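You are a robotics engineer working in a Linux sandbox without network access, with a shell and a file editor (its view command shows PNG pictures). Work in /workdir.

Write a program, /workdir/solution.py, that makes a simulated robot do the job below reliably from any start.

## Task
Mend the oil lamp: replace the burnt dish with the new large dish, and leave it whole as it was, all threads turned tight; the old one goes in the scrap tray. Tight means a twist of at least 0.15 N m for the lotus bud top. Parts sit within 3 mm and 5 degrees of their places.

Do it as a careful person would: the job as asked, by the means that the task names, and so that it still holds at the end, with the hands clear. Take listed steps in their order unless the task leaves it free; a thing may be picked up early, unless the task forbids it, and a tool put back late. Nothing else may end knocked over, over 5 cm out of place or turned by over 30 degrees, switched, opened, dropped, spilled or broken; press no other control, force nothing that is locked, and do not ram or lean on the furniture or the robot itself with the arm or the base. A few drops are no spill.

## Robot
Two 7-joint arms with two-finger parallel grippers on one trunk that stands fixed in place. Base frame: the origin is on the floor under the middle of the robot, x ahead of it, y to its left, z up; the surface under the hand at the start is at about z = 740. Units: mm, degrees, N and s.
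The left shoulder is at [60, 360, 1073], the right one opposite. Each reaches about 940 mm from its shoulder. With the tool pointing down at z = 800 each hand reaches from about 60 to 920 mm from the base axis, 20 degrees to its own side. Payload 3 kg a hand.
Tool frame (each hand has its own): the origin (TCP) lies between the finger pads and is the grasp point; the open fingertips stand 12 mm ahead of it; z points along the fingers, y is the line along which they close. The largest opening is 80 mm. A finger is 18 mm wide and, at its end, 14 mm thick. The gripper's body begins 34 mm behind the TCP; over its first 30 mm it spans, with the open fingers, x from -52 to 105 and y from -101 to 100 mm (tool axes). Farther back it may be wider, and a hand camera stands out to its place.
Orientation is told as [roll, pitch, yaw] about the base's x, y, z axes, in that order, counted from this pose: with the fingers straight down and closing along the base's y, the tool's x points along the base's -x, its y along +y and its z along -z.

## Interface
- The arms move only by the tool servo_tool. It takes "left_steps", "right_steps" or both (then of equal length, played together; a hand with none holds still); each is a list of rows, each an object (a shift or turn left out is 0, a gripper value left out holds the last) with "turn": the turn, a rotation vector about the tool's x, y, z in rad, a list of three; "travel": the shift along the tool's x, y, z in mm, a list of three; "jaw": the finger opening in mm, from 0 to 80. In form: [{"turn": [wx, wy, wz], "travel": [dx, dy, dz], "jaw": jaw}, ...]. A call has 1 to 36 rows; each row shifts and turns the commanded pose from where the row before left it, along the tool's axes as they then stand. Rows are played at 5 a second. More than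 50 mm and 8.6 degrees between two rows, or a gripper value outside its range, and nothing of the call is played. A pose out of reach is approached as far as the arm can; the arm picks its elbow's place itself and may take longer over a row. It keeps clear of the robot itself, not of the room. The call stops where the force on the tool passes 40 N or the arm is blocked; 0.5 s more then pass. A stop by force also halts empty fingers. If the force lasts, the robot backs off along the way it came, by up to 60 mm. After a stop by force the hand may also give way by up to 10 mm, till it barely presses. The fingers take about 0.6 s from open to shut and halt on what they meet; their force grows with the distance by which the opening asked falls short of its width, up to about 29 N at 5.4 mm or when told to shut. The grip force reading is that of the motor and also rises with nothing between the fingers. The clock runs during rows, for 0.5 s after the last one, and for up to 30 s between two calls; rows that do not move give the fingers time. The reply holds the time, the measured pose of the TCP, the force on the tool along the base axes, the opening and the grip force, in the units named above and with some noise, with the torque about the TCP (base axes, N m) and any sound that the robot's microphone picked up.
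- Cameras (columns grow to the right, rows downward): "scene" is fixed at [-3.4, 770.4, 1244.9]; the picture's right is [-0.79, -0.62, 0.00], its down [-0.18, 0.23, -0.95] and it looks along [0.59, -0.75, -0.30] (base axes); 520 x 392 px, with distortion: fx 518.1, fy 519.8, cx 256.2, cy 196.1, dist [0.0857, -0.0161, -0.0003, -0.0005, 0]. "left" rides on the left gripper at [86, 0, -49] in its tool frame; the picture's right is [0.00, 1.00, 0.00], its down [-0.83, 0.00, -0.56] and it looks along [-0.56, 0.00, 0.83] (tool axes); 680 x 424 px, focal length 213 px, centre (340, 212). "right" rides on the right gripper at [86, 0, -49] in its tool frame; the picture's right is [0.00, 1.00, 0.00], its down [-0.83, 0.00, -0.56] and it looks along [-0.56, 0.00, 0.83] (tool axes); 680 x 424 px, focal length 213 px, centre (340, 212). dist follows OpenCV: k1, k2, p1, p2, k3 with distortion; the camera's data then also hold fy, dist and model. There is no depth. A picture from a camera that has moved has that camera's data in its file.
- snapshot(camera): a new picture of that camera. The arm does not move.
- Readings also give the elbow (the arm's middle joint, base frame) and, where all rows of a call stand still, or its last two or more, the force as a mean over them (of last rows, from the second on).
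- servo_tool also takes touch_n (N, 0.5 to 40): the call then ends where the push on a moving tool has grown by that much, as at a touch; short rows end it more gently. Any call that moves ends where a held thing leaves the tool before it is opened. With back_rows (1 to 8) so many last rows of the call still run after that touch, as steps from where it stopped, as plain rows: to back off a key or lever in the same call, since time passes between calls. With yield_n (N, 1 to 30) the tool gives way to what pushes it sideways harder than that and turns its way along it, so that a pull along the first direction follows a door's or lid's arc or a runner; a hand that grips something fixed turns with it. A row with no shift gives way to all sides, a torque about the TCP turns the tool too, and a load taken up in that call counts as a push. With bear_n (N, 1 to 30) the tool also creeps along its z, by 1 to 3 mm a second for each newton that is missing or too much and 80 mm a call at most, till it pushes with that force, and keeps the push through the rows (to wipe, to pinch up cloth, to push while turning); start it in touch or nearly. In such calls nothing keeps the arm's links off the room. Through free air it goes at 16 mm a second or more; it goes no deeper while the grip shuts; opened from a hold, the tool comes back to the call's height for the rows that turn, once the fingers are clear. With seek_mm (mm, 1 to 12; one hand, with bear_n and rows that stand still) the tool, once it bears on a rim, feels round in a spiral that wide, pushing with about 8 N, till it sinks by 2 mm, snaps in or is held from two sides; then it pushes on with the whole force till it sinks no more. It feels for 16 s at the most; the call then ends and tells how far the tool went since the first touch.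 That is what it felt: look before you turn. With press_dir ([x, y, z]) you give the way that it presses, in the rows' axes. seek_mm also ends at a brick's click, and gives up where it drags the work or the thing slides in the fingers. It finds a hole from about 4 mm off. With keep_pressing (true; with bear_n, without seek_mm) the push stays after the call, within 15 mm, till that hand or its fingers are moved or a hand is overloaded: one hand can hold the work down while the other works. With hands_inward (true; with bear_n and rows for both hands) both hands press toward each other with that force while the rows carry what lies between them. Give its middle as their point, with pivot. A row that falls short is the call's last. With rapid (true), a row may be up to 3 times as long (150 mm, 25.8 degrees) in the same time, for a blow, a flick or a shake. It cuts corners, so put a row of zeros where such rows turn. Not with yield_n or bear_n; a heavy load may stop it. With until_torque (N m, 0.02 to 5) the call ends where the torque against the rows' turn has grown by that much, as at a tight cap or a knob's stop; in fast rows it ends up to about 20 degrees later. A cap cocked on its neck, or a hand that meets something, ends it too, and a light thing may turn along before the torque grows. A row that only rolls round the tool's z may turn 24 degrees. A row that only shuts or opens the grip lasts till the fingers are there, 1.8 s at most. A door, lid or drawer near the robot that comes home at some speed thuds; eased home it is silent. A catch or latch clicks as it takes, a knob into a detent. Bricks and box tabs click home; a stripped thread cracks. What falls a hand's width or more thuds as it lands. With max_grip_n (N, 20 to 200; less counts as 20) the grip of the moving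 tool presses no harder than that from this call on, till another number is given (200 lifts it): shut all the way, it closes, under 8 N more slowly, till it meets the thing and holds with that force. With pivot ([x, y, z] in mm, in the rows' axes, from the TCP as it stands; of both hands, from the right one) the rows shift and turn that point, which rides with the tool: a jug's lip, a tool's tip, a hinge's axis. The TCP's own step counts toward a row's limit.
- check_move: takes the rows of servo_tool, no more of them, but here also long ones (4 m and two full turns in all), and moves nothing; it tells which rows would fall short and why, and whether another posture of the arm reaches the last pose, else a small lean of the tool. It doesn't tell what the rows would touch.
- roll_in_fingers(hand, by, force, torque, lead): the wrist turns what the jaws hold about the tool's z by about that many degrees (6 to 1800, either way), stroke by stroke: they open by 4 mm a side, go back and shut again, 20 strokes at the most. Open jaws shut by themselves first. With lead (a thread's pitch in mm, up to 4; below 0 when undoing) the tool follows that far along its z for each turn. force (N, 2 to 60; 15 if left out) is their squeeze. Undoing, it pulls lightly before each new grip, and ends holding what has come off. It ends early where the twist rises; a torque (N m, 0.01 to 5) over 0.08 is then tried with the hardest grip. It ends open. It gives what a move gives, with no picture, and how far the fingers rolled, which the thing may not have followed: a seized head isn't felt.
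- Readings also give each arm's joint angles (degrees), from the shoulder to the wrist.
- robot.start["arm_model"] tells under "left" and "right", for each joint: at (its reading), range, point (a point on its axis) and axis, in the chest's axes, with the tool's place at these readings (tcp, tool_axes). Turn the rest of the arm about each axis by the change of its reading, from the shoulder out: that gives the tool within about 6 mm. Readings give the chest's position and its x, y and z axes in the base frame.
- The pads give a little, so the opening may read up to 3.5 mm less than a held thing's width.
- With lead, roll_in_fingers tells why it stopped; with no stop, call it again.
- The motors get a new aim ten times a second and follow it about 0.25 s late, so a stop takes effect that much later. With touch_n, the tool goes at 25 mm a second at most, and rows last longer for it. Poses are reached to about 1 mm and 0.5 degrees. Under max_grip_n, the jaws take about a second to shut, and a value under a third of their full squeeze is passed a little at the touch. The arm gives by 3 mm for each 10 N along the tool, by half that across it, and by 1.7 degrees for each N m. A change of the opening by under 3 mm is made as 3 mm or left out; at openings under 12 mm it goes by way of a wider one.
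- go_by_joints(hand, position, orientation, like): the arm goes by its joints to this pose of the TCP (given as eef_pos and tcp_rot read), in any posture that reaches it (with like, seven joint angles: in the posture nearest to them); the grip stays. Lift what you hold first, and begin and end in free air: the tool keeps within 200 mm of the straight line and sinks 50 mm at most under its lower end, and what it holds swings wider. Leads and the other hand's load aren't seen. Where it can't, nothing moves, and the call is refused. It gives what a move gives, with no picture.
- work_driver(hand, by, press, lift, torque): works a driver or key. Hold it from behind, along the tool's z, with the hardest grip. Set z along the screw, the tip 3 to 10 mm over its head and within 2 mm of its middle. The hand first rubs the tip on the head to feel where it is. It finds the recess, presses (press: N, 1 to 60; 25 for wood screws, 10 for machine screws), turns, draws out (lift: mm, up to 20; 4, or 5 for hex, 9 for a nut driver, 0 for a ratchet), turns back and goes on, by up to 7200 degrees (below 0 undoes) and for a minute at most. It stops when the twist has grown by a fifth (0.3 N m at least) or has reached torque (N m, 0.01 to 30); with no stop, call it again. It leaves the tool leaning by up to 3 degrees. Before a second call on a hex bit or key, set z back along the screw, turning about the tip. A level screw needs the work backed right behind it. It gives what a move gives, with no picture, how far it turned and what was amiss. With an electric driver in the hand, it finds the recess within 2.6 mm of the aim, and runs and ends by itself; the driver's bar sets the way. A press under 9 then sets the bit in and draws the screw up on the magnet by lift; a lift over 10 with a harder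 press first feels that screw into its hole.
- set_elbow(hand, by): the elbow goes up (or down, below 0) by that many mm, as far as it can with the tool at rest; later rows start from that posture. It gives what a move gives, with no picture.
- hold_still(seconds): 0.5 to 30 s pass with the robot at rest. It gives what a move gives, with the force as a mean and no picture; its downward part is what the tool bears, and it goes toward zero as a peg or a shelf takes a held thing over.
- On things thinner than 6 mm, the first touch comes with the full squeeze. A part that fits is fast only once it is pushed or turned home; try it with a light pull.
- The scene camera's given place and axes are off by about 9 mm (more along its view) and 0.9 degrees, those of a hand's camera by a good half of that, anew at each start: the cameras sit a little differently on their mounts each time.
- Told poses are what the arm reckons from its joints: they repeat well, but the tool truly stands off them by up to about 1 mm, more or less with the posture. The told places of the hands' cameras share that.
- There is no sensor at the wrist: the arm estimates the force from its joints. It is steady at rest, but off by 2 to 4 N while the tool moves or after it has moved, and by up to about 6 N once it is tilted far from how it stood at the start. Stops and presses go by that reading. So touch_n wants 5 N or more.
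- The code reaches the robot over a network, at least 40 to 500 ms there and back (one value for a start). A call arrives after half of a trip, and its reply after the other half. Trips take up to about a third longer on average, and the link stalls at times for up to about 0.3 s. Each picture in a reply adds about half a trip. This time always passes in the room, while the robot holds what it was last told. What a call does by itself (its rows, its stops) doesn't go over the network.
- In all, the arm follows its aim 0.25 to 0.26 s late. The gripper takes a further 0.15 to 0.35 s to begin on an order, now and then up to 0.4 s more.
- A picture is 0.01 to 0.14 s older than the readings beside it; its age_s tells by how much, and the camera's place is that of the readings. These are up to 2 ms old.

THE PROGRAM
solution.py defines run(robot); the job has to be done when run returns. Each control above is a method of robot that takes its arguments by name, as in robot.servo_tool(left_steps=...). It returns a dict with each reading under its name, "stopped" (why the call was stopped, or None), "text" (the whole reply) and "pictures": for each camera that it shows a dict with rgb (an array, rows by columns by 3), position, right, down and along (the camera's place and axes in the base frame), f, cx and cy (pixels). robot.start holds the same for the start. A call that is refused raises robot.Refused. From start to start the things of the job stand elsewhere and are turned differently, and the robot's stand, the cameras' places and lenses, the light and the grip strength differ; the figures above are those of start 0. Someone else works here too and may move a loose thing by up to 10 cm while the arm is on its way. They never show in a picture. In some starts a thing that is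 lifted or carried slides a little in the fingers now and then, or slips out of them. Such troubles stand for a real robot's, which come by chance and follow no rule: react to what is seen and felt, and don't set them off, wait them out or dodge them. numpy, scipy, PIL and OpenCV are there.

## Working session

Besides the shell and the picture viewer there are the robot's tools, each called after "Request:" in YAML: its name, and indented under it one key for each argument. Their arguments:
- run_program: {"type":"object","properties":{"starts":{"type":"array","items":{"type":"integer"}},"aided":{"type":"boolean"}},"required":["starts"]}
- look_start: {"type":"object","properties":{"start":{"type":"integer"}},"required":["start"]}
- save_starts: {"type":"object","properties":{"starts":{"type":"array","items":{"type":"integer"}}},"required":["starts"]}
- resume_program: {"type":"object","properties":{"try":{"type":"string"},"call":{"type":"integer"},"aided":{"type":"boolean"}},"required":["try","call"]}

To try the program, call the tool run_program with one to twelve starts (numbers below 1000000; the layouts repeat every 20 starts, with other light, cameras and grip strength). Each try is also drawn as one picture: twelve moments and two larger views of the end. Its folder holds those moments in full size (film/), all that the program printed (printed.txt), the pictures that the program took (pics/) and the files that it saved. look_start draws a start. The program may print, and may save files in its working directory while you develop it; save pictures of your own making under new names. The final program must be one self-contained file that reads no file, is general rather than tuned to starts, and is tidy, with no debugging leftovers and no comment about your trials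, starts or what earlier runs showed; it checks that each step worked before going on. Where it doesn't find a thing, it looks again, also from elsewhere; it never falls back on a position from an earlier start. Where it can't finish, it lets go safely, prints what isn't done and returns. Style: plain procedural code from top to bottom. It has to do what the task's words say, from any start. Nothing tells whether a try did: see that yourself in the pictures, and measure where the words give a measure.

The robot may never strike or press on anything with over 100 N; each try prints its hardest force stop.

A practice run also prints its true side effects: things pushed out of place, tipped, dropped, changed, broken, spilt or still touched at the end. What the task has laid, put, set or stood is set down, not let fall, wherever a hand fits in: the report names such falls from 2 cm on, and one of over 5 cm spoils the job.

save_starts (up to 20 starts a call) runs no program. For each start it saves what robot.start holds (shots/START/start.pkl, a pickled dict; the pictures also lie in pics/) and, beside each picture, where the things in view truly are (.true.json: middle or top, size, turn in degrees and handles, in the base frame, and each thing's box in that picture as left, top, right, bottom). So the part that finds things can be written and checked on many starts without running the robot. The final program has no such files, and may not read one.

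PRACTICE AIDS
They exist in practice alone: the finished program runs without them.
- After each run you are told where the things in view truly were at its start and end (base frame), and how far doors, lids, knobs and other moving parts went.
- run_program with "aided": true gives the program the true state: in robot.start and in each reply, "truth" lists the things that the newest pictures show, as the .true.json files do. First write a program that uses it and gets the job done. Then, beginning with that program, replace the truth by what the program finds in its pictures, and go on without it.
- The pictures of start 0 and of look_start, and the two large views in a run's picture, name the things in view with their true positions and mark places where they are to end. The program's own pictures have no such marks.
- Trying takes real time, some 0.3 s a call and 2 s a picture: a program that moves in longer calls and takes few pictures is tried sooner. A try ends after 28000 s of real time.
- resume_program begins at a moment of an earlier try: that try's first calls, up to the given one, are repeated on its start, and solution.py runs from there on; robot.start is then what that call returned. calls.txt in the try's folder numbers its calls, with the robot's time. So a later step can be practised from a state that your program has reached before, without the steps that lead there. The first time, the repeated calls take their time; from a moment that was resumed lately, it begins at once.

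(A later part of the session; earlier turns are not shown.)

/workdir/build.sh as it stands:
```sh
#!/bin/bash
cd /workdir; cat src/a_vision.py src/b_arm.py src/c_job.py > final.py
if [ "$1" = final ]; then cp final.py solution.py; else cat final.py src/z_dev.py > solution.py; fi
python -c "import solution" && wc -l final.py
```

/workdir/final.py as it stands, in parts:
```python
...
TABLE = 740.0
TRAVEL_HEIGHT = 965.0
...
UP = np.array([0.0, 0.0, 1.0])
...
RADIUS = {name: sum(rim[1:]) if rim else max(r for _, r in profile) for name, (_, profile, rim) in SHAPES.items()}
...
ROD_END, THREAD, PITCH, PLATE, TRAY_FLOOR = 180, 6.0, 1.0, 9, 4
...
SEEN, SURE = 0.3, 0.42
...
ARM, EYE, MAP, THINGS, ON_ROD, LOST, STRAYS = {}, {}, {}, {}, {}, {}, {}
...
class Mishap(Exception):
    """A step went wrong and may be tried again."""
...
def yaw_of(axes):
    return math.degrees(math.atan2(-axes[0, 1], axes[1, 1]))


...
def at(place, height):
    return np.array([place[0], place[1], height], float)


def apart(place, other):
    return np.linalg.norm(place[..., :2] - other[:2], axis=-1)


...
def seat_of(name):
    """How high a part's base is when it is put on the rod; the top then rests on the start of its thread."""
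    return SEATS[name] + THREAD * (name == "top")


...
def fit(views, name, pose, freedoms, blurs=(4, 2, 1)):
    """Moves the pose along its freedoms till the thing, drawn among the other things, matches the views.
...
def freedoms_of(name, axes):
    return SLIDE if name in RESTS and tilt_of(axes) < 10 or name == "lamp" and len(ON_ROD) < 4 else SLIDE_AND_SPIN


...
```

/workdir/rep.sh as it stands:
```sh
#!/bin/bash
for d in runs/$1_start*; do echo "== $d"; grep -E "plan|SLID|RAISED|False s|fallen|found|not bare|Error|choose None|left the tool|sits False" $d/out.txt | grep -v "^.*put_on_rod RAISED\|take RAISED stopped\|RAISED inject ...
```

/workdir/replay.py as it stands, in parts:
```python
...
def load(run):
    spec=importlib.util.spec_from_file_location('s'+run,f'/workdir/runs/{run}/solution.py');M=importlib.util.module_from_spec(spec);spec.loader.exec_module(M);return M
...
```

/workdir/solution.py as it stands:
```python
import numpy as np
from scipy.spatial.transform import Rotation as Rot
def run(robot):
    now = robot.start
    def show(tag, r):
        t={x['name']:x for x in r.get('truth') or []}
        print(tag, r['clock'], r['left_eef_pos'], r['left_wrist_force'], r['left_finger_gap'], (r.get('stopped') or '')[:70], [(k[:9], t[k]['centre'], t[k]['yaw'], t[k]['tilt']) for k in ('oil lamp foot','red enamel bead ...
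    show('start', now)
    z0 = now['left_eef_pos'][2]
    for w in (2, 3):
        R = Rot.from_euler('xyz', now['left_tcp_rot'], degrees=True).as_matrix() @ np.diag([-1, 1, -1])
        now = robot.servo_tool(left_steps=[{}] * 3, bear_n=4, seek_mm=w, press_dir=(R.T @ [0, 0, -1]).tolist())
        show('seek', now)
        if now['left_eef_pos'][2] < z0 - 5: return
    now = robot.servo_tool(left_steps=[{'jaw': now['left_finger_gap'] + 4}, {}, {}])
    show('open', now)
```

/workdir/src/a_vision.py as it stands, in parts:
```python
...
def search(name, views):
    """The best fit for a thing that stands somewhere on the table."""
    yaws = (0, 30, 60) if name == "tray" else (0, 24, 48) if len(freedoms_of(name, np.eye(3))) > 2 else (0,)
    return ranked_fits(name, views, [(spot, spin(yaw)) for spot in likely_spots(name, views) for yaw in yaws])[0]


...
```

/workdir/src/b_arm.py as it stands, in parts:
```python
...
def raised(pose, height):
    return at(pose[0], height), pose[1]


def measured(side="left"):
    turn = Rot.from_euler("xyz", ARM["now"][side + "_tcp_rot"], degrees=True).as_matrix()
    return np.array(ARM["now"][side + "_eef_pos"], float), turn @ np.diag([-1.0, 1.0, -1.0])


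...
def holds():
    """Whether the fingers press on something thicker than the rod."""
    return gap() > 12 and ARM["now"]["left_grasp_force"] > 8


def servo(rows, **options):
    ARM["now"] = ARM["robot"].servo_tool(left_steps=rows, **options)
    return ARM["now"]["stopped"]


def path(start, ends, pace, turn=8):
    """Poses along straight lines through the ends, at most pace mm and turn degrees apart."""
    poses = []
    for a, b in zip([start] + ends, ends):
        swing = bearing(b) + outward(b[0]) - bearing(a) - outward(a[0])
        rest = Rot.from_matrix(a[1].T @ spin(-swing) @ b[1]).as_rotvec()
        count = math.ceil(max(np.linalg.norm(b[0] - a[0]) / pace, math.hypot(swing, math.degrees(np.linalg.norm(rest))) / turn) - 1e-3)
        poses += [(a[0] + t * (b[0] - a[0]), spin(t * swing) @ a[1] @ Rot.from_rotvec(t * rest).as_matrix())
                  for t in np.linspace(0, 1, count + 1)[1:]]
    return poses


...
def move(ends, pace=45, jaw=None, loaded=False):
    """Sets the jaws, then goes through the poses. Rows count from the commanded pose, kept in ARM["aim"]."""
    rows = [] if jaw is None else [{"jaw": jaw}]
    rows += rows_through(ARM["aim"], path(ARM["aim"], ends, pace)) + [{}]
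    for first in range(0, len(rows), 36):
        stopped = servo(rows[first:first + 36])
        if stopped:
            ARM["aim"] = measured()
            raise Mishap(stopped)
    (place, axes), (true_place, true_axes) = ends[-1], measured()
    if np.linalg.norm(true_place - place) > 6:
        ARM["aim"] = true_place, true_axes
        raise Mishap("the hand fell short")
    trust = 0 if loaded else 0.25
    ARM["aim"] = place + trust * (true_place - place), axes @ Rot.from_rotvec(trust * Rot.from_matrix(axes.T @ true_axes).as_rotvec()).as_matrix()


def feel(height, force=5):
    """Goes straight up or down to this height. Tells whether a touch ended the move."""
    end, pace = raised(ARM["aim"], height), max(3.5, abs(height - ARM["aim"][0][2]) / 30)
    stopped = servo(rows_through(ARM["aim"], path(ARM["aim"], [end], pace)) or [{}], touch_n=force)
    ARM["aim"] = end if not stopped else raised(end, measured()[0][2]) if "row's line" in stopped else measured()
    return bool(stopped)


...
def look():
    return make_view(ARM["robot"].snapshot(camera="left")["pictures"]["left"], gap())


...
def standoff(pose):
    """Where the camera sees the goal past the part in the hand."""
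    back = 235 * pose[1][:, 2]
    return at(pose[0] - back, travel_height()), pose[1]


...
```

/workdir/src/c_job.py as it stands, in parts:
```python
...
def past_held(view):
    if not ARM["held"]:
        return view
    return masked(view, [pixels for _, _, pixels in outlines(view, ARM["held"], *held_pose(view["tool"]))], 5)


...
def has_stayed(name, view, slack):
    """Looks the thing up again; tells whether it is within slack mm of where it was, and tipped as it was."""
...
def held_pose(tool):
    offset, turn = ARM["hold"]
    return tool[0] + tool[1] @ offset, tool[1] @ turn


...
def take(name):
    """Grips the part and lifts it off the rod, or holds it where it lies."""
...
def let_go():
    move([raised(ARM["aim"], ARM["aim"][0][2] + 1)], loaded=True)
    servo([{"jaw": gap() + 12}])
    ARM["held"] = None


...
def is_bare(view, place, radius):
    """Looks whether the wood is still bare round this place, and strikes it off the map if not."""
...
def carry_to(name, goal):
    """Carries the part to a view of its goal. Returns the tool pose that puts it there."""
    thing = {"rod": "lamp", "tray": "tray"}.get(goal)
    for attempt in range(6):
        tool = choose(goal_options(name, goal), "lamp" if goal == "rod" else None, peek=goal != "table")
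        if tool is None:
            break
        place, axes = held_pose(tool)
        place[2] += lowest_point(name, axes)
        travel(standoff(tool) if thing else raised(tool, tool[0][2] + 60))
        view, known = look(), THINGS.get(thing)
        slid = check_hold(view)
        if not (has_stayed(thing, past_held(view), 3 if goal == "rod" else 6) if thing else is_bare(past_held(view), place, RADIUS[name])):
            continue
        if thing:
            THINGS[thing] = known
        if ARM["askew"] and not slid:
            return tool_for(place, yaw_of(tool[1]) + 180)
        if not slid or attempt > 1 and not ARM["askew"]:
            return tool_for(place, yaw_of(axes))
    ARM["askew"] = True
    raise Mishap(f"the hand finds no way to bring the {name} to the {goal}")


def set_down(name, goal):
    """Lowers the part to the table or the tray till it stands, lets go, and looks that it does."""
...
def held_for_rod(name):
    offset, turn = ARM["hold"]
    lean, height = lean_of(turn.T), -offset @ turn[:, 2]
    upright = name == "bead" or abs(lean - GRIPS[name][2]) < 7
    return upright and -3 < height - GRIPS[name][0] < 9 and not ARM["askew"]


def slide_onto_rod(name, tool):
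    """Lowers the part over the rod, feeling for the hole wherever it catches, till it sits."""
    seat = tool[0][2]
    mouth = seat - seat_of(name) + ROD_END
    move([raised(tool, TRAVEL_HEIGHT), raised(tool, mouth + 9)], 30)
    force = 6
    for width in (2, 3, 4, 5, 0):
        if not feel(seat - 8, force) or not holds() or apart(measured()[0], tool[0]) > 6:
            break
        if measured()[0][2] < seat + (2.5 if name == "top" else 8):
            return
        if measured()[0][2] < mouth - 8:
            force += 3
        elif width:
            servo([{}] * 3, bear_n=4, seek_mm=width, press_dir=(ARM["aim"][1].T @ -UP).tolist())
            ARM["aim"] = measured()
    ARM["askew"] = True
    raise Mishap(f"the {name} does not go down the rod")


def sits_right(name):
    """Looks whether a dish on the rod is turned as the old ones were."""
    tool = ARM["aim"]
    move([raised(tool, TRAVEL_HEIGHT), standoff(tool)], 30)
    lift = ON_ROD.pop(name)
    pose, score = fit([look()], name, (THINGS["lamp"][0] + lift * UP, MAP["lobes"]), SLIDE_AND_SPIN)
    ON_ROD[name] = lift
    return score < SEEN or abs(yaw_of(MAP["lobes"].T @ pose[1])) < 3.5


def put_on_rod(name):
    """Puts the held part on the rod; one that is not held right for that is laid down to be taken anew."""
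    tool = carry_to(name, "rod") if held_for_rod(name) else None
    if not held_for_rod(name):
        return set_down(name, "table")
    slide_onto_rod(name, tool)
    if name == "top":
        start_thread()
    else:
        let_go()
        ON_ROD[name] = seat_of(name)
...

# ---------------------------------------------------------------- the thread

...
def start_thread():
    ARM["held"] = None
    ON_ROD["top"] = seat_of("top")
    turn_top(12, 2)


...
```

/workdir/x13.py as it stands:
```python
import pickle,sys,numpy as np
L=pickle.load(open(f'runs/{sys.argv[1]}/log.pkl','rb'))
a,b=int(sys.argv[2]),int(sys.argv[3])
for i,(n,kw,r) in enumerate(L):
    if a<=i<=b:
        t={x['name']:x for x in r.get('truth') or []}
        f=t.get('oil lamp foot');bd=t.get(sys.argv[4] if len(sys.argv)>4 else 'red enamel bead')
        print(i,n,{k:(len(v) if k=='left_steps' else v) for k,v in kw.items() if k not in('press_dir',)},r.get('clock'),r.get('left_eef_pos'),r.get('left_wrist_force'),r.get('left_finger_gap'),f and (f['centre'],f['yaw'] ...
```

```bash
cd /workdir && cp -r src src_029 && cat ed.py && cat > /tmp/e.py <<'E'
import re
p='/workdir/src/c_job.py';s=open(p).read()
def sub(a,b):
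    global s
    assert s.count(a)==1,(s.count(a),a)
    s=s.replace(a,b)
i=s.index('def slide_onto_rod');j=s.index('# ---------------------------------------------------------------- the thread')
s=s[:i]+'''def slide_onto_rod(name, tool):
    """Lowers the part over the rod, feeling for the hole wherever it catches, till it sits.

    The rod has a shoulder under its thread. A bead that binds there is left to slide the last bit by itself.
    """
    seat = tool[0][2]
    mouth = seat - seat_of(name) + ROD_END
    move([raised(tool, TRAVEL_HEIGHT)], 30)
    force, widths = 6, [2, 3, 4, 5]
    while force < 20:
        if measured()[0][2] > mouth - 8:
            move([raised(tool, mouth + 9)], 30)
        if not feel(seat - 8, force) or not holds() or apart(measured()[0], tool[0]) > 7:
            break
        height = measured()[0][2]
        if height < seat + (2.5 if name == "top" else 17 if name == "bead" and force > 6 else 8):
            return
        if height > mouth - 8 and not widths:
            break
        if height > mouth - 8 or height > mouth - 18 and force == 9:
            width = widths.pop(0) if height > mouth - 8 else 2
            servo([{}] * 3, bear_n=4, seek_mm=width, press_dir=(ARM["aim"][1].T @ -UP).tolist())
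            ARM["aim"] = measured()
        force += 3 * (height <= mouth - 8)
    ARM["askew"] = True
    raise Mishap(f"the {name} does not go down the rod")


def sits_right(name):
    """Looks whether the bead is down in its place, or whether a dish is turned as the old ones were."""
    tool = ARM["aim"]
    move([raised(tool, TRAVEL_HEIGHT), standoff(tool)], 30)
    seat = THINGS["lamp"][0] + ON_ROD.pop(name) * UP, MAP["lobes"]
    pose, score = fit([look()], name, seat, freedoms_of(name, seat[1]))
    ON_ROD[name] = seat_of(name)
    if name == "bead":
        return score > SEEN and apart(pose[0], seat[0]) < 6
    return score < SEEN or abs(yaw_of(seat[1].T @ pose[1])) < 3.5


def put_on_rod(name):
    """Puts the held part on the rod; one that is not held right for that is laid down to be taken anew."""
    tool = carry_to(name, "rod") if held_for_rod(name) else None
    if not held_for_rod(name):
        return set_down(name, "table")
    slide_onto_rod(name, tool)
    if apart(measured()[0], tool[0]) > 2.5:
        THINGS["lamp"] = at(held_pose(measured())[0], TABLE), THINGS["lamp"][1]
    if name == "top":
        return start_thread()
    let_go()
    ON_ROD[name] = seat_of(name)
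    if name != "spool" and not sits_right(name):
        take(name)


'''+s[j:]
sub('''        if not (has_stayed(thing, past_held(view), 3 if goal == "rod" else 6) if thing else is_bare(past_held(view), place, RADIUS[name])):
''','''        if not (has_stayed(thing, past_held(view), 6) if thing else is_bare(past_held(view), place, RADIUS[name])):
''')
open(p,'w').write(s)
p='/workdir/src/b_arm.py';s=open(p).read()
sub('''    ARM["aim"] = place + trust * (true_place - place), axes @ Rot.from_rotvec(trust * Rot.from_matrix(axes.T @ true_axes).as_rotvec()).as_matrix()
''','''    turn = Rot.from_matrix(axes.T @ true_axes).as_rotvec()
    ARM["aim"] = place + trust * (true_place - place), axes @ Rot.from_rotvec(trust * turn).as_matrix()
''')
sub('''        count = math.ceil(max(np.linalg.norm(b[0] - a[0]) / pace, math.hypot(swing, math.degrees(np.linalg.norm(rest))) / turn) - 1e-3)
''','''        angle = math.hypot(swing, math.degrees(np.linalg.norm(rest)))
        count = math.ceil(max(np.linalg.norm(b[0] - a[0]) / pace, angle / turn) - 1e-3)
''')
open(p,'w').write(s)
E
python /tmp/e.py && ./build.sh && awk 'length>128{print FILENAME":"FNR": "length}' final.py; timeout 560 ./m2.sh "1 3" "2 5"
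```

```text
def sub(s,a,b):
    assert s.count(a)>=1,a
    return s.replace(a,b)
def cut(s,a,b,new):
    i=s.index(a);j=s.index(b,i);return s[:i]+new+s[j:]
1282 final.py
final.py:167: 130
final.py:277: 132
final.py:350: 132
final.py:406: 131
final.py:423: 133
final.py:549: 132
final.py:564: 130
final.py:599: 129
final.py:654: 130
final.py:990: 131
1 True [-0.1, -0.1] 453 189 ((0.7), 'tray', [521.0, -100.0, 770.0]) (8, 7, [520.0, 100.0, 1130.0]) arm 78 cpu 34
3 True [-0.0, 0.0] 455 189 ((0.7), 'tray', [521.0, 0.0, 770.0]) (8, 7, [520.0, 100.0, 1130.0]) arm 99 cpu 34
2 True [0.0, -0.0] 469 192 ((1.2), 'tray', [371.0, -150.0, 770.0]) (8, 7, [520.0, 100.0, 1130.0]) arm 94 cpu 36
5 True [-0.0, 0.1] 454 189 ((0.9), 'tray', [421.0, -100.0, 770.0]) (9, 7, [520.0, 100.0, 1130.0]) arm 80 cpu 34
```

```bash
cd /workdir && python - <<'E'
p='/workdir/src/c_job.py';s=open(p).read()
a='''        if measured()[0][2] > mouth - 8:
            move([raised(tool, mouth + 9)], 30)'''
assert a in s
s=s.replace(a,a.replace('mouth - 8','mouth - 2.5'))
open(p,'w').write(s)
E
./build.sh
```

```text
1282 final.py
```

Request:
run_program:
  starts: [146,147,149,156,157,158,159,160]
  aided: true

```text
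start 146: the program ran to its end; ended at 517 s after 295 calls; force stops 0; side effects: none; picture: runs/033_start146/film.png
truly, at the start (base frame, mm): oil lamp foot middle [425.0, 102.0, 830.0], turned 124.0 degrees; lamp stem middle [425.0, 102.0, 793.0], turned 124.0 degrees; large dish middle [562.0, -186.0, 754.0], turned 85.0 degrees; lamp spool middle [425.0, 102.0, 850.0], turned 124.0 degrees; small dish middle [429.0, 104.0, 877.0], turned 124.0 degrees; red enamel bead middle [425.0, 102.0, 900.0], turned 124.0 degrees; lotus bud top middle [425.0, 102.0, 929.0], turned 124.0 degrees; burnt dish middle [430.0, 105.0, 823.0], turned 124.0 degrees; scrap top [371.0, -200.0, 744.0], turned -90.0 degrees; scrap tray middle [371.0, -200.0, 755.0], turned -90.0 degrees; red gift box right lid wing middle [569.0, 442.0, 741.0], turned to 0.0 degrees (shut 90.0, open 0.0)
truly, at the end (base frame, mm): oil lamp foot middle [426.0, 102.0, 830.0], turned 124.0 degrees; lamp stem middle [426.0, 102.0, 793.0], turned 124.0 degrees; large dish middle [420.0, 103.0, 823.0], turned -92.0 degrees; lamp spool middle [426.0, 103.0, 850.0], turned 123.0 degrees; small dish middle [429.0, 105.0, 877.0], turned 125.0 degrees; red enamel bead middle [426.0, 103.0, 900.0], turned 124.0 degrees; lotus bud top middle [426.0, 102.0, 929.0], turned -93.0 degrees; burnt dish middle [381.0, -197.0, 758.0], turned 107.0 degrees; scrap top [371.0, -200.0, 744.0], turned -90.0 degrees; scrap tray middle [371.0, -200.0, 755.0], turned -90.0 degrees; oil lamp leaflet middle [770.0, 50.0, 873.0], turned -92.0 degrees
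truly, parts that move: red gift box right lid wing turns from 90 (shut) to 0 (open) degrees: 0 at the start, 0 to 0 on the way, 0 at the end; red gift box right back ear turns from 90 (shut) to 0 (open) degrees: 0 at the start, 0 to 0 on the way, 0 at the end; red gift box right inner wall turns from 90 (shut) to 0 (open) degrees: 0 at the start, 0 to 0 on the way, 0 at the end; red gift box right wall top turns from 90 (shut) to 0 (open) degrees: 0 at the start, 0 to 0 on the way, 0 at the end; red gift box right outer wall turns from 90 (shut) to 0 (open) degrees: -0 at the start, -0 to -0 on the way, -0 at the end; red gift box back wall turns from 90 (shut) to 0 (open) degrees: -0 at the start, -0 to -0 on the way, -0 at the end; red gift box right front ear turns from 90 (shut) to 0 (open) degrees: -0 at the start, -0 to -0 on the way, -0 at the end; red gift box lid turns from 90 (shut) to 0 (open) degrees: -0 at the start, -0 to -0 on the way, -0 at the end
The top is tight; it bore a twist of 0.21 N m

start 147: the program ran to its end; ended at 554 s after 298 calls; force stops 0; side effects: none; picture: runs/033_start147/film.png
truly, at the start (base frame, mm): oil lamp foot middle [576.0, 184.0, 830.0], turned 79.0 degrees; lamp stem middle [576.0, 184.0, 793.0], turned 79.0 degrees; large dish middle [579.0, 28.0, 754.0], turned 98.0 degrees; lamp spool middle [576.0, 184.0, 850.0], turned 79.0 degrees; small dish middle [580.0, 183.0, 877.0], turned 79.0 degrees; red enamel bead middle [576.0, 184.0, 900.0], turned 79.0 degrees; lotus bud top middle [576.0, 184.0, 929.0], turned 79.0 degrees; burnt dish middle [582.0, 183.0, 823.0], turned 79.0 degrees; scrap top [371.0, -100.0, 744.0], turned -90.0 degrees; red gift box right lid wing middle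 [569.0, 542.0, 741.0], turned to 0.0 degrees (shut 90.0, open 0.0); red gift box right back ear middle [485.0, 531.0, 741.0], turned to 0.0 degrees (shut 90.0, open 0.0); red gift box right inner wall middle [404.0, 458.0, 741.0], turned to 0.0 degrees (shut 90.0, open 0.0); red gift box right wall top middle [404.0, 490.0, 741.0], turned to 0.0 degrees (shut 90.0, open 0.0); red gift box right outer wall middle [404.0, 522.0, 741.0], turned to -0.0 degrees (shut 90.0, open 0.0); oil lamp leaflet middle [805.0, 119.0, 873.0], turned -89.0 degrees; red gift box lid middle [568.0, 650.0, 741.0], turned to -0.0 degrees (shut 90.0, open 0.0)
truly, at the end (base frame, mm): oil lamp foot middle [576.0, 183.0, 830.0], turned 79.0 degrees; lamp stem middle [575.0, 183.0, 793.0], turned 79.0 degrees; large dish middle [570.0, 180.0, 823.0], turned -65.0 degrees; lamp spool middle [576.0, 182.0, 850.0], turned 87.0 degrees; small dish middle [580.0, 182.0, 877.0], turned 79.0 degrees; red enamel bead middle [576.0, 183.0, 900.0], turned 79.0 degrees; lotus bud top middle [576.0, 183.0, 929.0], turned -144.0 degrees; burnt dish middle [377.0, -102.0, 758.0], turned 49.0 degrees; scrap top [371.0, -100.0, 744.0], turned -90.0 degrees; scrap tray middle [371.0, -100.0, 755.0], turned -90.0 degrees
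truly, parts that move: red gift box right lid wing turns from 90 (shut) to 0 (open) degrees: 0 at the start, 0 to 0 on the way, 0 at the end; red gift box right back ear turns from 90 (shut) to 0 (open) degrees: 0 at the start, 0 to 0 on the way, 0 at the end; red gift box right inner wall turns from 90 (shut) to 0 (open) degrees: 0 at the start, 0 to 0 on the way, 0 at the end; red gift box right wall top turns from 90 (shut) to 0 (open) degrees: 0 at the start, 0 to 0 on the way, 0 at the end; red gift box right outer wall turns from 90 (shut) to 0 (open) degrees: -0 at the start, -0 to -0 on the way, -0 at the end; red gift box lid turns from 90 (shut) to 0 (open) degrees: -0 at the start, -0 to -0 on the way, -0 at the end; red gift box back wall turns from 90 (shut) to 0 (open) degrees: -0 at the start, -0 to -0 on the way, -0 at the end; red gift box right front ear turns from 90 (shut) to 0 (open) degrees: -0 at the start, -0 to -0 on the way, -0 at the end
The top is tight; it bore a twist of 0.20 N m

start 149: the program ran to its end; ended at 552 s after 324 calls; force stops 0; side effects: none; picture: runs/033_start149/film.png
truly, at the start (base frame, mm): oil lamp foot middle [376.0, 163.0, 830.0], turned 120.0 degrees; lamp stem middle [376.0, 163.0, 793.0], turned 120.0 degrees; large dish middle [590.0, -114.0, 754.0], turned 89.0 degrees; lamp spool middle [375.0, 163.0, 850.0], turned 120.0 degrees; small dish middle [379.0, 165.0, 877.0], turned 120.0 degrees; red enamel bead middle [376.0, 163.0, 900.0], turned 120.0 degrees; lotus bud top middle [376.0, 163.0, 929.0], turned 120.0 degrees; burnt dish middle [381.0, 166.0, 823.0], turned 120.0 degrees; scrap top [397.0, -163.0, 744.0], turned 110.0 degrees; red gift box right lid wing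 middle [569.0, 492.0, 741.0], turned to 0.0 degrees (shut 90.0, open 0.0); red gift box right back ear middle [485.0, 481.0, 741.0], turned to 0.0 degrees (shut 90.0, open 0.0); red gift box right inner wall middle [404.0, 408.0, 741.0], turned to 0.0 degrees (shut 90.0, open 0.0); red gift box right wall top middle [404.0, 440.0, 741.0], turned to 0.0 degrees (shut 90.0, open 0.0); red gift box right outer wall middle [404.0, 472.0, 741.0], turned to -0.0 degrees (shut 90.0, open 0.0); oil lamp leaflet middle [761.0, -5.0, 873.0], turned -89.0 degrees; scrap tray middle [397.0, -163.0, 755.0], turned 110.0 degrees
truly, at the end (base frame, mm): oil lamp foot middle [376.0, 164.0, 830.0], turned 116.0 degrees; lamp stem middle [376.0, 164.0, 793.0], turned 116.0 degrees; large dish middle [369.0, 165.0, 823.0], turned -103.0 degrees; lamp spool middle [376.0, 164.0, 850.0], turned 123.0 degrees; small dish middle [379.0, 166.0, 877.0], turned 116.0 degrees; red enamel bead middle [376.0, 164.0, 900.0], turned 124.0 degrees; lotus bud top middle [376.0, 164.0, 929.0], turned -111.0 degrees; burnt dish middle [405.0, -160.0, 758.0], turned 114.0 degrees; scrap top [397.0, -163.0, 744.0], turned 110.0 degrees; scrap tray middle [397.0, -163.0, 755.0], turned 110.0 degrees; oil lamp leaflet middle [761.0, -5.0, 873.0], turned -89.0 degrees
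truly, parts that move: red gift box right lid wing turns from 90 (shut) to 0 (open) degrees: 0 at the start, 0 to 0 on the way, 0 at the end; red gift box right back ear turns from 90 (shut) to 0 (open) degrees: 0 at the start, 0 to 0 on the way, 0 at the end; red gift box right inner wall turns from 90 (shut) to 0 (open) degrees: 0 at the start, 0 to 0 on the way, 0 at the end; red gift box right wall top turns from 90 (shut) to 0 (open) degrees: 0 at the start, 0 to 0 on the way, 0 at the end; red gift box right outer wall turns from 90 (shut) to 0 (open) degrees: -0 at the start, -0 to -0 on the way, -0 at the end; red gift box lid turns from 90 (shut) to 0 (open) degrees: -0 at the start, -0 to -0 on the way, -0 at the end; red gift box back wall turns from 90 (shut) to 0 (open) degrees: -0 at the start, -0 to -0 on the way, -0 at the end; red gift box right front ear turns from 90 (shut) to 0 (open) degrees: -0 at the start, -0 to -0 on the way, -0 at the end
Mishap: stopped in row 5 (left hand): the held thing left the tool; the commanded pose is now the measured one
Mishap: stopped in row 5 (left hand): the held thing left the tool; the commanded pose is now the measured one
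The top is tight; it bore a twist of 0.26 N m

start 156: the program ran to its end; ended at 533 s after 294 calls; force stops 0; side effects: none; picture: runs/033_start156/film.png
truly, at the start (base frame, mm): oil lamp foot middle [406.0, 47.0, 830.0], turned 146.0 degrees; lamp stem middle [406.0, 47.0, 793.0], turned 146.0 degrees; large dish middle [598.0, -195.0, 754.0], turned 99.0 degrees; lamp spool middle [406.0, 47.0, 850.0], turned 146.0 degrees; small dish middle [408.0, 51.0, 877.0], turned 146.0 degrees; red enamel bead middle [406.0, 47.0, 900.0], turned 146.0 degrees; lotus bud top middle [406.0, 47.0, 929.0], turned 146.0 degrees; burnt dish middle [409.0, 52.0, 823.0], turned 146.0 degrees; scrap top [610.0, -5.0, 744.0], turned -145.0 degrees; red gift box right inner wall middle [454.0, 358.0, 741.0], turned to 0.0 degrees (shut 90.0, open 0.0); red gift box right wall top middle [454.0, 390.0, 741.0], turned to 0.0 degrees (shut 90.0, open 0.0); red gift box right back ear middle [535.0, 431.0, 741.0], turned to 0.0 degrees (shut 90.0, open 0.0)
truly, at the end (base frame, mm): oil lamp foot middle [406.0, 48.0, 830.0], turned 146.0 degrees; lamp stem middle [407.0, 48.0, 793.0], turned 146.0 degrees; large dish middle [401.0, 46.0, 823.0], turned -70.0 degrees; lamp spool middle [407.0, 48.0, 850.0], turned 155.0 degrees; small dish middle [409.0, 51.0, 877.0], turned 146.0 degrees; red enamel bead middle [407.0, 48.0, 900.0], turned 161.0 degrees; lotus bud top middle [406.0, 48.0, 929.0], turned -90.0 degrees; burnt dish middle [611.0, 2.0, 758.0], turned 163.0 degrees; scrap top [610.0, -5.0, 744.0], turned -145.0 degrees; scrap tray middle [610.0, -5.0, 755.0], turned -145.0 degrees; oil lamp leaflet middle [853.0, -76.0, 873.0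], turned -87.0 degrees
truly, parts that move: red gift box right inner wall turns from 90 (shut) to 0 (open) degrees: 0 at the start, 0 to 0 on the way, 0 at the end; red gift box right wall top turns from 90 (shut) to 0 (open) degrees: 0 at the start, 0 to 0 on the way, 0 at the end; red gift box right back ear turns from 90 (shut) to 0 (open) degrees: 0 at the start, 0 to 0 on the way, 0 at the end; red gift box right outer wall turns from 90 (shut) to 0 (open) degrees: -0 at the start, -0 to -0 on the way, -0 at the end; red gift box right lid wing turns from 90 (shut) to 0 (open) degrees: 0 at the start, 0 to 0 on the way, 0 at the end; red gift box back wall turns from 90 (shut) to 0 (open) degrees: -0 at the start, -0 to -0 on the way, -0 at the end; red gift box right front ear turns from 90 (shut) to 0 (open) degrees: -0 at the start, -0 to -0 on the way, -0 at the end; red gift box lid turns from 90 (shut) to 0 (open) degrees: -0 at the start, -0 to -0 on the way, -0 at the end
The top is tight; it bore a twist of 0.21 N m

start 157: the program ran to its end; ended at 527 s after 295 calls; force stops 0; side effects: none; picture: runs/033_start157/film.png
truly, at the start (base frame, mm): oil lamp foot middle [525.0, 231.0, 830.0], turned 139.0 degrees; lamp stem middle [525.0, 231.0, 793.0], turned 139.0 degrees; large dish middle [702.0, -26.0, 754.0], turned 93.0 degrees; lamp spool middle [525.0, 231.0, 850.0], turned 139.0 degrees; small dish middle [528.0, 234.0, 877.0], turned 139.0 degrees; red enamel bead middle [525.0, 231.0, 900.0], turned 139.0 degrees; lotus bud top middle [525.0, 231.0, 929.0], turned 139.0 degrees; burnt dish middle [529.0, 236.0, 823.0], turned 139.0 degrees; scrap top [504.0, -33.0, 744.0], turned -97.0 degrees; scrap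 tray middle [504.0, -33.0, 755.0], turned -97.0 degrees; red gift box right inner wall middle [503.0, 509.0, 741.0], turned to 0.0 degrees (shut 90.0, open 0.0); red gift box right wall top middle [503.0, 540.0, 741.0], turned to 0.0 degrees (shut 90.0, open 0.0); red gift box right outer wall middle [503.0, 573.0, 741.0], turned to -0.0 degrees (shut 90.0, open 0.0); red gift box right front ear middle [422.0, 582.0, 741.0], turned to -0.0 degrees (shut 90.0, open 0.0); red gift box right back ear middle [585.0, 582.0, 741.0], turned to 0.0 degrees (shut 90.0, open 0.0)
truly, at the end (base frame, mm): oil lamp foot middle [526.0, 232.0, 830.0], turned 138.0 degrees; lamp stem middle [526.0, 232.0, 793.0], turned 138.0 degrees; large dish middle [532.0, 230.0, 823.0], turned 66.0 degrees; lamp spool middle [526.0, 232.0, 850.0], turned 138.0 degrees; small dish middle [529.0, 234.0, 877.0], turned 136.0 degrees; red enamel bead middle [526.0, 232.0, 900.0], turned 136.0 degrees; lotus bud top middle [526.0, 232.0, 929.0], turned -75.0 degrees; burnt dish middle [509.0, -32.0, 758.0], turned 122.0 degrees; scrap top [504.0, -33.0, 744.0], turned -97.0 degrees; scrap tray middle [504.0, -33.0, 755.0], turned -97.0 degrees; oil lamp leaflet middle [900.0, 83.0, 873.0], turned -85.0 degrees
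truly, parts that move: red gift box right inner wall turns from 90 (shut) to 0 (open) degrees: 0 at the start, 0 to 0 on the way, 0 at the end; red gift box right wall top turns from 90 (shut) to 0 (open) degrees: 0 at the start, 0 to 0 on the way, 0 at the end; red gift box right outer wall turns from 90 (shut) to 0 (open) degrees: -0 at the start, -0 to -0 on the way, -0 at the end; red gift box right front ear turns from 90 (shut) to 0 (open) degrees: -0 at the start, -0 to -0 on the way, -0 at the end; red gift box right back ear turns from 90 (shut) to 0 (open) degrees: 0 at the start, 0 to 0 on the way, 0 at the end; red gift box right lid wing turns from 90 (shut) to 0 (open) degrees: 0 at the start, 0 to 0 on the way, 0 at the end; red gift box lid turns from 90 (shut) to 0 (open) degrees: -0 at the start, -0 to -0 on the way, -0 at the end; red gift box tuck flap turns from 90 (shut) to 0 (open) degrees: -0 at the start, -0 to -0 on the way, -0 at the end
The top is tight; it bore a twist of 0.19 N m

start 158: the program ran to its end; ended at 508 s after 299 calls; force stops 0; side effects: none; picture: runs/033_start158/film.png
truly, at the start (base frame, mm): oil lamp foot middle [525.0, 82.0, 830.0], turned 89.0 degrees; lamp stem middle [525.0, 82.0, 793.0], turned 89.0 degrees; large dish middle [668.0, -234.0, 754.0], turned 99.0 degrees; lamp spool middle [525.0, 82.0, 850.0], turned 89.0 degrees; small dish middle [529.0, 82.0, 877.0], turned 89.0 degrees; red enamel bead middle [525.0, 82.0, 900.0], turned 89.0 degrees; lotus bud top middle [525.0, 82.0, 929.0], turned 89.0 degrees; burnt dish middle [531.0, 82.0, 823.0], turned 89.0 degrees; scrap top [471.0, -200.0, 744.0], turned -90.0 degrees; red gift box right inner wall middle [503.0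, 359.0, 741.0], turned to 0.0 degrees (shut 90.0, open 0.0); scrap tray middle [471.0, -200.0, 755.0], turned -90.0 degrees; red gift box right wall top middle [503.0, 390.0, 741.0], turned to 0.0 degrees (shut 90.0, open 0.0)
truly, at the end (base frame, mm): oil lamp foot middle [524.0, 80.0, 830.0], turned 89.0 degrees; lamp stem middle [524.0, 80.0, 793.0], turned 89.0 degrees; large dish middle [530.0, 80.0, 823.0], turned 89.0 degrees; lamp spool middle [524.0, 80.0, 850.0], turned 89.0 degrees; small dish middle [528.0, 80.0, 877.0], turned 89.0 degrees; red enamel bead middle [524.0, 80.0, 900.0], turned 89.0 degrees; lotus bud top middle [524.0, 80.0, 929.0], turned -140.0 degrees; burnt dish middle [481.0, -203.0, 758.0], turned 74.0 degrees; scrap top [471.0, -200.0, 744.0], turned -90.0 degrees; scrap tray middle [471.0, -200.0, 755.0], turned -90.0 degrees; oil lamp leaflet middle [892.0, -6.0, 873.0], turned -79.0 degrees
truly, parts that move: red gift box right inner wall turns from 90 (shut) to 0 (open) degrees: 0 at the start, 0 to 0 on the way, 0 at the end; red gift box right wall top turns from 90 (shut) to 0 (open) degrees: 0 at the start, 0 to 0 on the way, 0 at the end; red gift box right outer wall turns from 90 (shut) to 0 (open) degrees: -0 at the start, -0 to -0 on the way, -0 at the end; red gift box right back ear turns from 90 (shut) to 0 (open) degrees: 0 at the start, 0 to 0 on the way, 0 at the end; red gift box right front ear turns from 90 (shut) to 0 (open) degrees: -0 at the start, -0 to -0 on the way, -0 at the end; red gift box right lid wing turns from 90 (shut) to 0 (open) degrees: 0 at the start, 0 to 0 on the way, 0 at the end; red gift box back wall turns from 90 (shut) to 0 (open) degrees: -0 at the start, -0 to -0 on the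 way, -0 at the end; red gift box lid turns from 90 (shut) to 0 (open) degrees: -0 at the start, -0 to -0 on the way, -0 at the end
The top is tight; it bore a twist of 0.22 N m

start 159: the program ran to its end; ended at 488 s after 294 calls; force stops 0; side effects: none; picture: runs/033_start159/film.png
truly, at the start (base frame, mm): oil lamp foot middle [486.0, 262.0, 830.0], turned 123.0 degrees; lamp stem middle [486.0, 262.0, 793.0], turned 123.0 degrees; large dish middle [616.0, 44.0, 754.0], turned 95.0 degrees; lamp spool middle [486.0, 262.0, 850.0], turned 123.0 degrees; small dish middle [490.0, 265.0, 877.0], turned 123.0 degrees; red enamel bead middle [486.0, 262.0, 900.0], turned 123.0 degrees; lotus bud top middle [486.0, 262.0, 929.0], turned 123.0 degrees; burnt dish middle [491.0, 266.0, 823.0], turned 123.0 degrees; scrap top [421.0, -50.0, 744.0], turned -90.0 degrees
truly, at the end (base frame, mm): oil lamp foot middle [487.0, 263.0, 830.0], turned 121.0 degrees; lamp stem middle [487.0, 263.0, 793.0], turned 121.0 degrees; large dish middle [492.0, 266.0, 823.0], turned 121.0 degrees; lamp spool middle [487.0, 264.0, 850.0], turned 128.0 degrees; small dish middle [491.0, 266.0, 877.0], turned 121.0 degrees; red enamel bead middle [487.0, 263.0, 900.0], turned 129.0 degrees; lotus bud top middle [487.0, 263.0, 929.0], turned -102.0 degrees; burnt dish middle [425.0, -50.0, 758.0], turned 91.0 degrees; scrap top [421.0, -50.0, 744.0], turned -90.0 degrees; scrap tray middle [421.0, -50.0, 755.0], turned -90.0 degrees; oil lamp leaflet middle [844.0, 159.0, 873.0], turned -84.0 degrees
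truly, parts that move: red gift box right inner wall turns from 90 (shut) to 0 (open) degrees: 0 at the start, 0 to 0 on the way, 0 at the end; red gift box right wall top turns from 90 (shut) to 0 (open) degrees: 0 at the start, 0 to 0 on the way, 0 at the end; red gift box right outer wall turns from 90 (shut) to 0 (open) degrees: -0 at the start, -0 to -0 on the way, -0 at the end; red gift box right back ear turns from 90 (shut) to 0 (open) degrees: 0 at the start, 0 to 0 on the way, 0 at the end; red gift box right front ear turns from 90 (shut) to 0 (open) degrees: -0 at the start, -0 to -0 on the way, -0 at the end; red gift box right lid wing turns from 90 (shut) to 0 (open) degrees: 0 at the start, 0 to 0 on the way, 0 at the end; red gift box lid turns from 90 (shut) to 0 (open) degrees: -0 at the start, -0 to -0 on the way, -0 at the end; red gift box back wall turns from 90 (shut) to 0 (open) degrees: -0 at the start, -0 to -0 on the way, -0 at the end
The top is tight; it bore a twist of 0.27 N m

start 160: the program ran to its end; ended at 522 s after 287 calls; force stops 1, the hardest at 40 N; side effects: none; picture: runs/033_start160/film.png
truly, at the start (base frame, mm): oil lamp foot middle [542.0, 201.0, 830.0], turned 108.0 degrees; large dish middle [642.0, -61.0, 754.0], turned 103.0 degrees; lamp spool middle [542.0, 201.0, 850.0], turned 108.0 degrees; small dish middle [545.0, 202.0, 877.0], turned 108.0 degrees; red enamel bead middle [542.0, 201.0, 900.0], turned 108.0 degrees; lotus bud top middle [542.0, 201.0, 929.0], turned 108.0 degrees; burnt dish middle [547.0, 203.0, 823.0], turned 108.0 degrees; scrap top [495.0, -29.0, 744.0], turned -5.0 degrees; scrap tray middle [495.0, -29.0, 755.0], turned -5.0 degrees
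truly, at the end (base frame, mm): oil lamp foot middle [540.0, 200.0, 830.0], turned 106.0 degrees; lamp stem middle [541.0, 201.0, 793.0], turned 106.0 degrees; large dish middle [545.0, 202.0, 823.0], turned 106.0 degrees; lamp spool middle [540.0, 200.0, 850.0], turned 106.0 degrees; small dish middle [543.0, 201.0, 877.0], turned 106.0 degrees; red enamel bead middle [540.0, 200.0, 900.0], turned 114.0 degrees; lotus bud top middle [540.0, 200.0, 929.0], turned -120.0 degrees; burnt dish middle [503.0, -29.0, 758.0], turned 90.0 degrees; scrap top [495.0, -29.0, 744.0], turned -5.0 degrees; scrap tray middle [495.0, -29.0, 755.0], turned -5.0 degrees; oil lamp leaflet middle [853.0, 144.0, 873.0], turned -95.0 degrees
truly, parts that move: red gift box right inner wall turns from 90 (shut) to 0 (open) degrees: 0 at the start, 0 to 0 on the way, 0 at the end; red gift box right wall top turns from 90 (shut) to 0 (open) degrees: 0 at the start, 0 to 0 on the way, 0 at the end; red gift box right back ear turns from 90 (shut) to 0 (open) degrees: 0 at the start, 0 to 0 on the way, 0 at the end; red gift box right outer wall turns from 90 (shut) to 0 (open) degrees: -0 at the start, -0 to -0 on the way, -0 at the end; red gift box right lid wing turns from 90 (shut) to 0 (open) degrees: 0 at the start, 0 to 0 on the way, 0 at the end; red gift box right front ear turns from 90 (shut) to 0 (open) degrees: -0 at the start, -0 to -0 on the way, -0 at the end; red gift box back wall turns from 90 (shut) to 0 (open) degrees: -0 at the start, -0 to -0 on the way, -0 at the end; red gift box tuck flap turns from 90 (shut) to 0 (open) degrees: -0 at the start, -0 to -0 on the way, -0 at the end
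The top is tight; it bore a twist of 0.23 N m
```

```bash
cd /workdir; ./rep.sh 033; grep -n "STOP" -B3 -A3 runs/033_start160/out.txt | grep -v "sank" | cut -c1-170 | head -50; grep -h "twist" runs/033_start149/out.txt runs/033_start159/out.txt runs/033_start160/out.txt | cut -c1-100; grep -h "sits.*tilt.*" runs/033_*/out.txt | awk 'NR%3==0' | cut -c1-100
```

```text
== runs/033_start146
   0.0 plan {}
== runs/033_start147
   0.0 plan {}
== runs/033_start149
   0.0 plan {}
 343.7   STOP stopped in row 5 (left hand): the held thing left the tool; the commanded pose is now the measured one
 354.1   fallen bead 3 4 s0.92 err [-2.1, -0.7, 0.0] yaw -22.0 tilt 0.0/0 [([579.0, 98.0, 749.0], 0)]
 354.1 found bead False call 209
 359.2   fallen bead 4 1 s0.92 err [-1.7, -0.2, 0.0] yaw -22.0 tilt 0.0/0 [([579.0, 98.0, 749.0], 0)]
 365.0   fallen bead 5 1 s0.88 err [-1.9, -0.2, 0.0] yaw -22.0 tilt 0.0/0 [([579.0, 98.0, 749.0], 0)]
 369.9   STOP stopped in row 5 (left hand): the held thing left the tool; the commanded pose is now the measured one
 380.3   fallen bead 3 4 s0.92 err [-2.2, -0.4, 0.0] yaw -25.0 tilt 0.0/0 [([584.0, 94.0, 749.0], 0)]
 380.3 found bead False call 226
 385.6   fallen bead 4 1 s0.92 err [-2.0, 0.0, 0.0] yaw -25.0 tilt 0.0/0 [([584.0, 94.0, 749.0], 0)]
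 391.7   fallen bead 5 1 s0.87 err [-2.2, 0.1, 0.0] yaw -25.0 tilt 0.0/0 [([584.0, 94.0, 749.0], 0)]
== runs/033_start156
   0.0 plan {}
== runs/033_start157
   0.0 plan {}
== runs/033_start158
   0.0 plan {}
== runs/033_start159
   0.0 plan {}
== runs/033_start160
   0.0 plan {}
22- 132.0 took top call 62
23- 132.0   choose [400.2, 140.1, 758.2] b249 l0 room 166
24- 135.6   hold  s0.69/0.69 fit err [-0.4, -0.4, 0.4] yaw -9.9 tilt 0.0/0 | kept err [-0.4, -0.4, -0.8] yaw -9.9 tilt 0.0/0 gap 26.2
25: 137.4   STOP stopped in row 14 (left hand): the force on the tool passed its limit at 40 N (the readings are from after the stop); the commanded pose is now the measu
26- 140.7   feel True 740.0 [400.7, 140.3, 757.5] [1.2, -0.2, -1.8]
27- 144.3   locate top True s0.68 err [0.6, 0.4, 0.0] yaw -10.0 tilt 0.0/0
28- 144.3 LAID top table call 71
--
124- 399.5   hold  s0.63/0.64 fit err [0.7, 0.4, -0.2] yaw -10.2 tilt 0.0/0 | kept err [0.7, 0.4, -0.5] yaw -10.2 tilt 0.0/0 gap 26.2
125- 399.5   locate lamp True s0.64 err [0.3, -0.5, -0.0] yaw -0.2 tilt 0.0/0
126- 404.0   feel True 925.3 [539.4, 199.8, 938.8] [0.7, 0.8, -1.3]
128- 408.3   feel True 925.3 [539.6, 201.7, 933.2] [2.3, 1.0, -2.4]
129- 411.6 PUT top call 231
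130- 416.1   locate lamp True s0.53 err [0.8, 0.3, -0.0] yaw -0.2 tilt 0.0/0
 513.7   twist 0.18 past 45 grip 32.4 true [120.0, 29.0]
 521.4   twist 0.26 past 52 grip 32.0 true [119.0, -94.0]
 529.5   twist 0.2 past 59 grip 32.3 true [119.0, -100.0]
 537.3   twist 0.22 past 66 grip 32.8 true [119.0, -106.0]
 443.8   twist 0.2 past 45 grip 31.2 true [123.0, 37.0]
 451.4   twist 0.15 past 52 grip 31.7 true [123.0, -86.0]
 458.9   twist 0.21 past 59 grip 32.1 true [123.0, -87.0]
 466.3   twist 0.27 past 66 grip 31.5 true [123.0, -91.0]
 473.9   twist 0.18 past 73 grip 31.7 true [123.0, -96.0]
 492.0   twist 0.13 past 45 grip 31.9 true [108.0, 15.0]
 500.0   twist 0.21 past 52 grip 31.9 true [107.0, -109.0]
 508.0   twist 0.23 past 59 grip 31.1 true [107.0, -115.0]
 372.6   sits True s0.71 err [-1.7, -0.7, 0.0] yaw -0.7 tilt 0.0/0 rel -0.2
 398.4   sits True s0.65 err [-2.6, -1.4, 0.0] yaw -0.9 tilt 0.0/0 rel -0.0
 415.3   sits True s0.71 err [-1.7, 0.1, 0.0] yaw -9.5 tilt 0.0/0 rel -0.4
 381.3   sits True s0.71 err [-1.4, -0.4, 0.0] yaw -15.6 tilt 0.0/0 rel 0.2
 381.8   sits True s0.65 err [-0.4, -1.5, 0.0] yaw 0.4 tilt 0.0/0 rel -0.4
 366.3   sits True s0.70 err [0.1, -2.0, 0.0] yaw -0.0 tilt 0.0/0 rel 0.3
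 344.2   sits True s0.71 err [-0.8, 0.7, 0.0] yaw -8.7 tilt 0.0/0 rel 0.4
 387.1   sits True s0.71 err [-0.1, -0.5, 0.0] yaw -7.2 tilt 0.0/0 rel 0.1
```

```bash
cd /workdir && python x13.py 033_start160 64 70 "lotus bud top" | cut -c1-240; python - <<'E'
import pickle
L=pickle.load(open('/workdir/runs/033_start160/log.pkl','rb'))
for i in (67,):
    print(L[i][1]['left_steps'][:2]); print(L[i][2]['text'][:1200])
E
grep -l "passed its limit" runs/0[23]*/out.txt
```

```text
64 servo_tool {'left_steps': 11} 135.6 [399.4, 140.3, 818.4] [1.6, 2.1, -1.1] 26.2 ([542.0, 201.0, 830.0], 108.0, 0) ([400.0, 140.0, 821.0], -84.0, 0)
65 snapshot {'camera': 'left'} None None None None ([542.0, 201.0, 830.0], 108.0, 0) ([400.0, 140.0, 821.0], -84.0, 0)
66 servo_tool {'left_steps': 3} 137.4 [400.3, 140.1, 798.2] [1.7, 0.5, -1.2] 26.2 ([542.0, 201.0, 830.0], 108.0, 0) ([400.0, 140.0, 800.0], -84.0, 0)
67 servo_tool {'left_steps': 17, 'touch_n': 5} 140.7 [400.7, 140.3, 757.5] [1.2, -0.2, -1.8] 26.2 ([542.0, 201.0, 830.0], 108.0, 0) ([400.0, 140.0, 760.0], -84.0, 0)
68 servo_tool {'left_steps': 2} 141.8 [400.3, 140.3, 758.5] [0.6, -0.9, -2.5] 26.2 ([542.0, 201.0, 830.0], 108.0, 0) ([400.0, 140.0, 761.0], -84.0, 0)
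69 servo_tool {'left_steps': 1} 142.8 [400.4, 140.2, 758.6] [1.7, -0.8, -1.6] 38.4 ([542.0, 201.0, 830.0], 108.0, 0) ([400.0, 140.0, 760.0], -84.0, 0)
70 servo_tool {'left_steps': 4} 144.3 [399.8, 140.5, 823.1] [0.1, 0.6, -2.4] 38.4 ([542.0, 201.0, 830.0], 108.0, 0) ([400.0, 140.0, 760.0], -84.0, 0)
[{'travel': [0.0016448324806881607, -0.00016387112996281729, 3.4242341530851554], 'turn': [-1.7664201063393306e-17, -6.305958347682634e-17, 1.7054344618856014e-16]}, {'travel': [0.0016448324806882465, -0.00016387112996284482, 3.424234153085269], 'turn': [-1.7664201063393306e-17, -6.305958347682634e-17, 1.7054344618856014e-16]}]
clock: 140.7
left_eef_pos: [400.7, 140.3, 757.5]
left_tcp_rot: [0.0, -0.1, 36.7]
left_wrist_force: [1.2, -0.2, -1.8]
left_wrist_torque: [-0.13, 0.08, 0.11]
left_finger_gap: 26.2
left_grasp_force: 40.4
left_joint angles: [26.5, 21.6, 3.7, 151.9, -12.3, 6.7, 78.8]
left_elbow: [230.0, 268.9, 1337.0]
right_eef_pos: [330.3, -500.8, 1180.1]
right_tcp_rot: [0.0, 0.0, 0.0]
right_wrist_force: [-2.5, 1.0, -0.9]
right_wrist_torque: [0.07, -0.3, -0.13]
right_finger_gap: 80.0
right_grasp_force: 0.1
right_joint angles: [-0.1, -50.2, -18.9, 142.9, -14.5, 85.9, -11.4]
right_elbow: [-133.0, -386.1, 1334.9]
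left joints allow a turn about the tool's z of: [330.0, -100.0]
chest position: [0.0, -0.1, 1073.2]
chest axes: [[1.0, 0.0, 0.0], [0.0, 1.0, 0.0], [0.0, 0.0, 1.0]]
stops so far: 1, the hardest at 40 N
stopped in row 14 (left hand): the force on the tool passed its limit at 40 N (the readings are from after the stop); the commanded pose is now the measured one
runs/021_start127/out.txt
runs/022_start108/out.txt
runs/025_start133/out.txt
runs/026_start137/out.txt
runs/033_start160/out.txt
```

```bash
cd /workdir && python - <<'E'
import pickle,glob,re,numpy as np
for f in sorted(glob.glob('runs/0[23]*/log.pkl')):
    L=pickle.load(open(f,'rb'))
    for i,(n,kw,r) in enumerate(L):
        if r.get('stopped') and 'passed its limit' in r['stopped']:
            print(f[5:17],i,{k:v for k,v in kw.items() if k!='left_steps'},len(kw['left_steps']),np.round(kw['left_steps'][0].get('travel',0),1),r['left_eef_pos'],r['left_tcp_rot'],r['left_finger_gap'],r['left_joint angles'],re.search(r'limit at \d+',r['stopped'])[0])
E
```

```text
021_start127 77 {} 15 [-5.5 -0.4  8.9] [495.2, 170.3, 819.1] [3.1, 49.3, -143.3] 40.2 [5.6, 20.9, 27.9, 141.7, -99.5, 52.7, -25.2] limit at 45
022_start108 87 {} 3 [ 0.  -0.1 -0. ] [629.4, 198.9, 800.4] [0.3, -20.1, 40.0] 26.4 [19.5, 31.3, -3.6, 121.2, -43.2, 22.1, 96.2] limit at 40
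025_start133 85 {'touch_n': 5} 4 [-0.  -0.  13.3] [479.9, 439.7, 752.3] [0.0, 0.0, 77.3] 27.5 [-17.5, 24.1, 4.3, 147.7, -12.0, 8.4, 75.5] limit at 40
026_start137 197 {} 1 0 [478.3, 398.2, 752.3] [-0.1, 0.1, 65.3] 39.8 [-6.7, 23.5, 1.0, 149.3, -2.0, 7.1, 61.5] limit at 40
033_start160 67 {'touch_n': 5} 17 [ 0.  -0.   3.4] [400.7, 140.3, 757.5] [0.0, -0.1, 36.7] 26.2 [26.5, 21.6, 3.7, 151.9, -12.3, 6.7, 78.8] limit at 40
```

```bash
cd /workdir && ./build.sh final && python -m pyflakes solution.py 2>&1 | head; grep -n "print(" solution.py; cp solution.py final_034.py
```

```text
1282 final.py
python3.13: No module named pyflakes
1179:            print(f"The top is tight; it bore a twist of {max(twists):.2f} N m")
1242:            print(f"Mishap: {mishap}")
1260:        print(f"Letting go where the hand is: {trouble}")
1266:        print(f"The hand is not clear: {trouble}")
1281:        print(f"Stopped, as {trouble}. Not done: {', '.join(undone) or 'the last look'}.")
```

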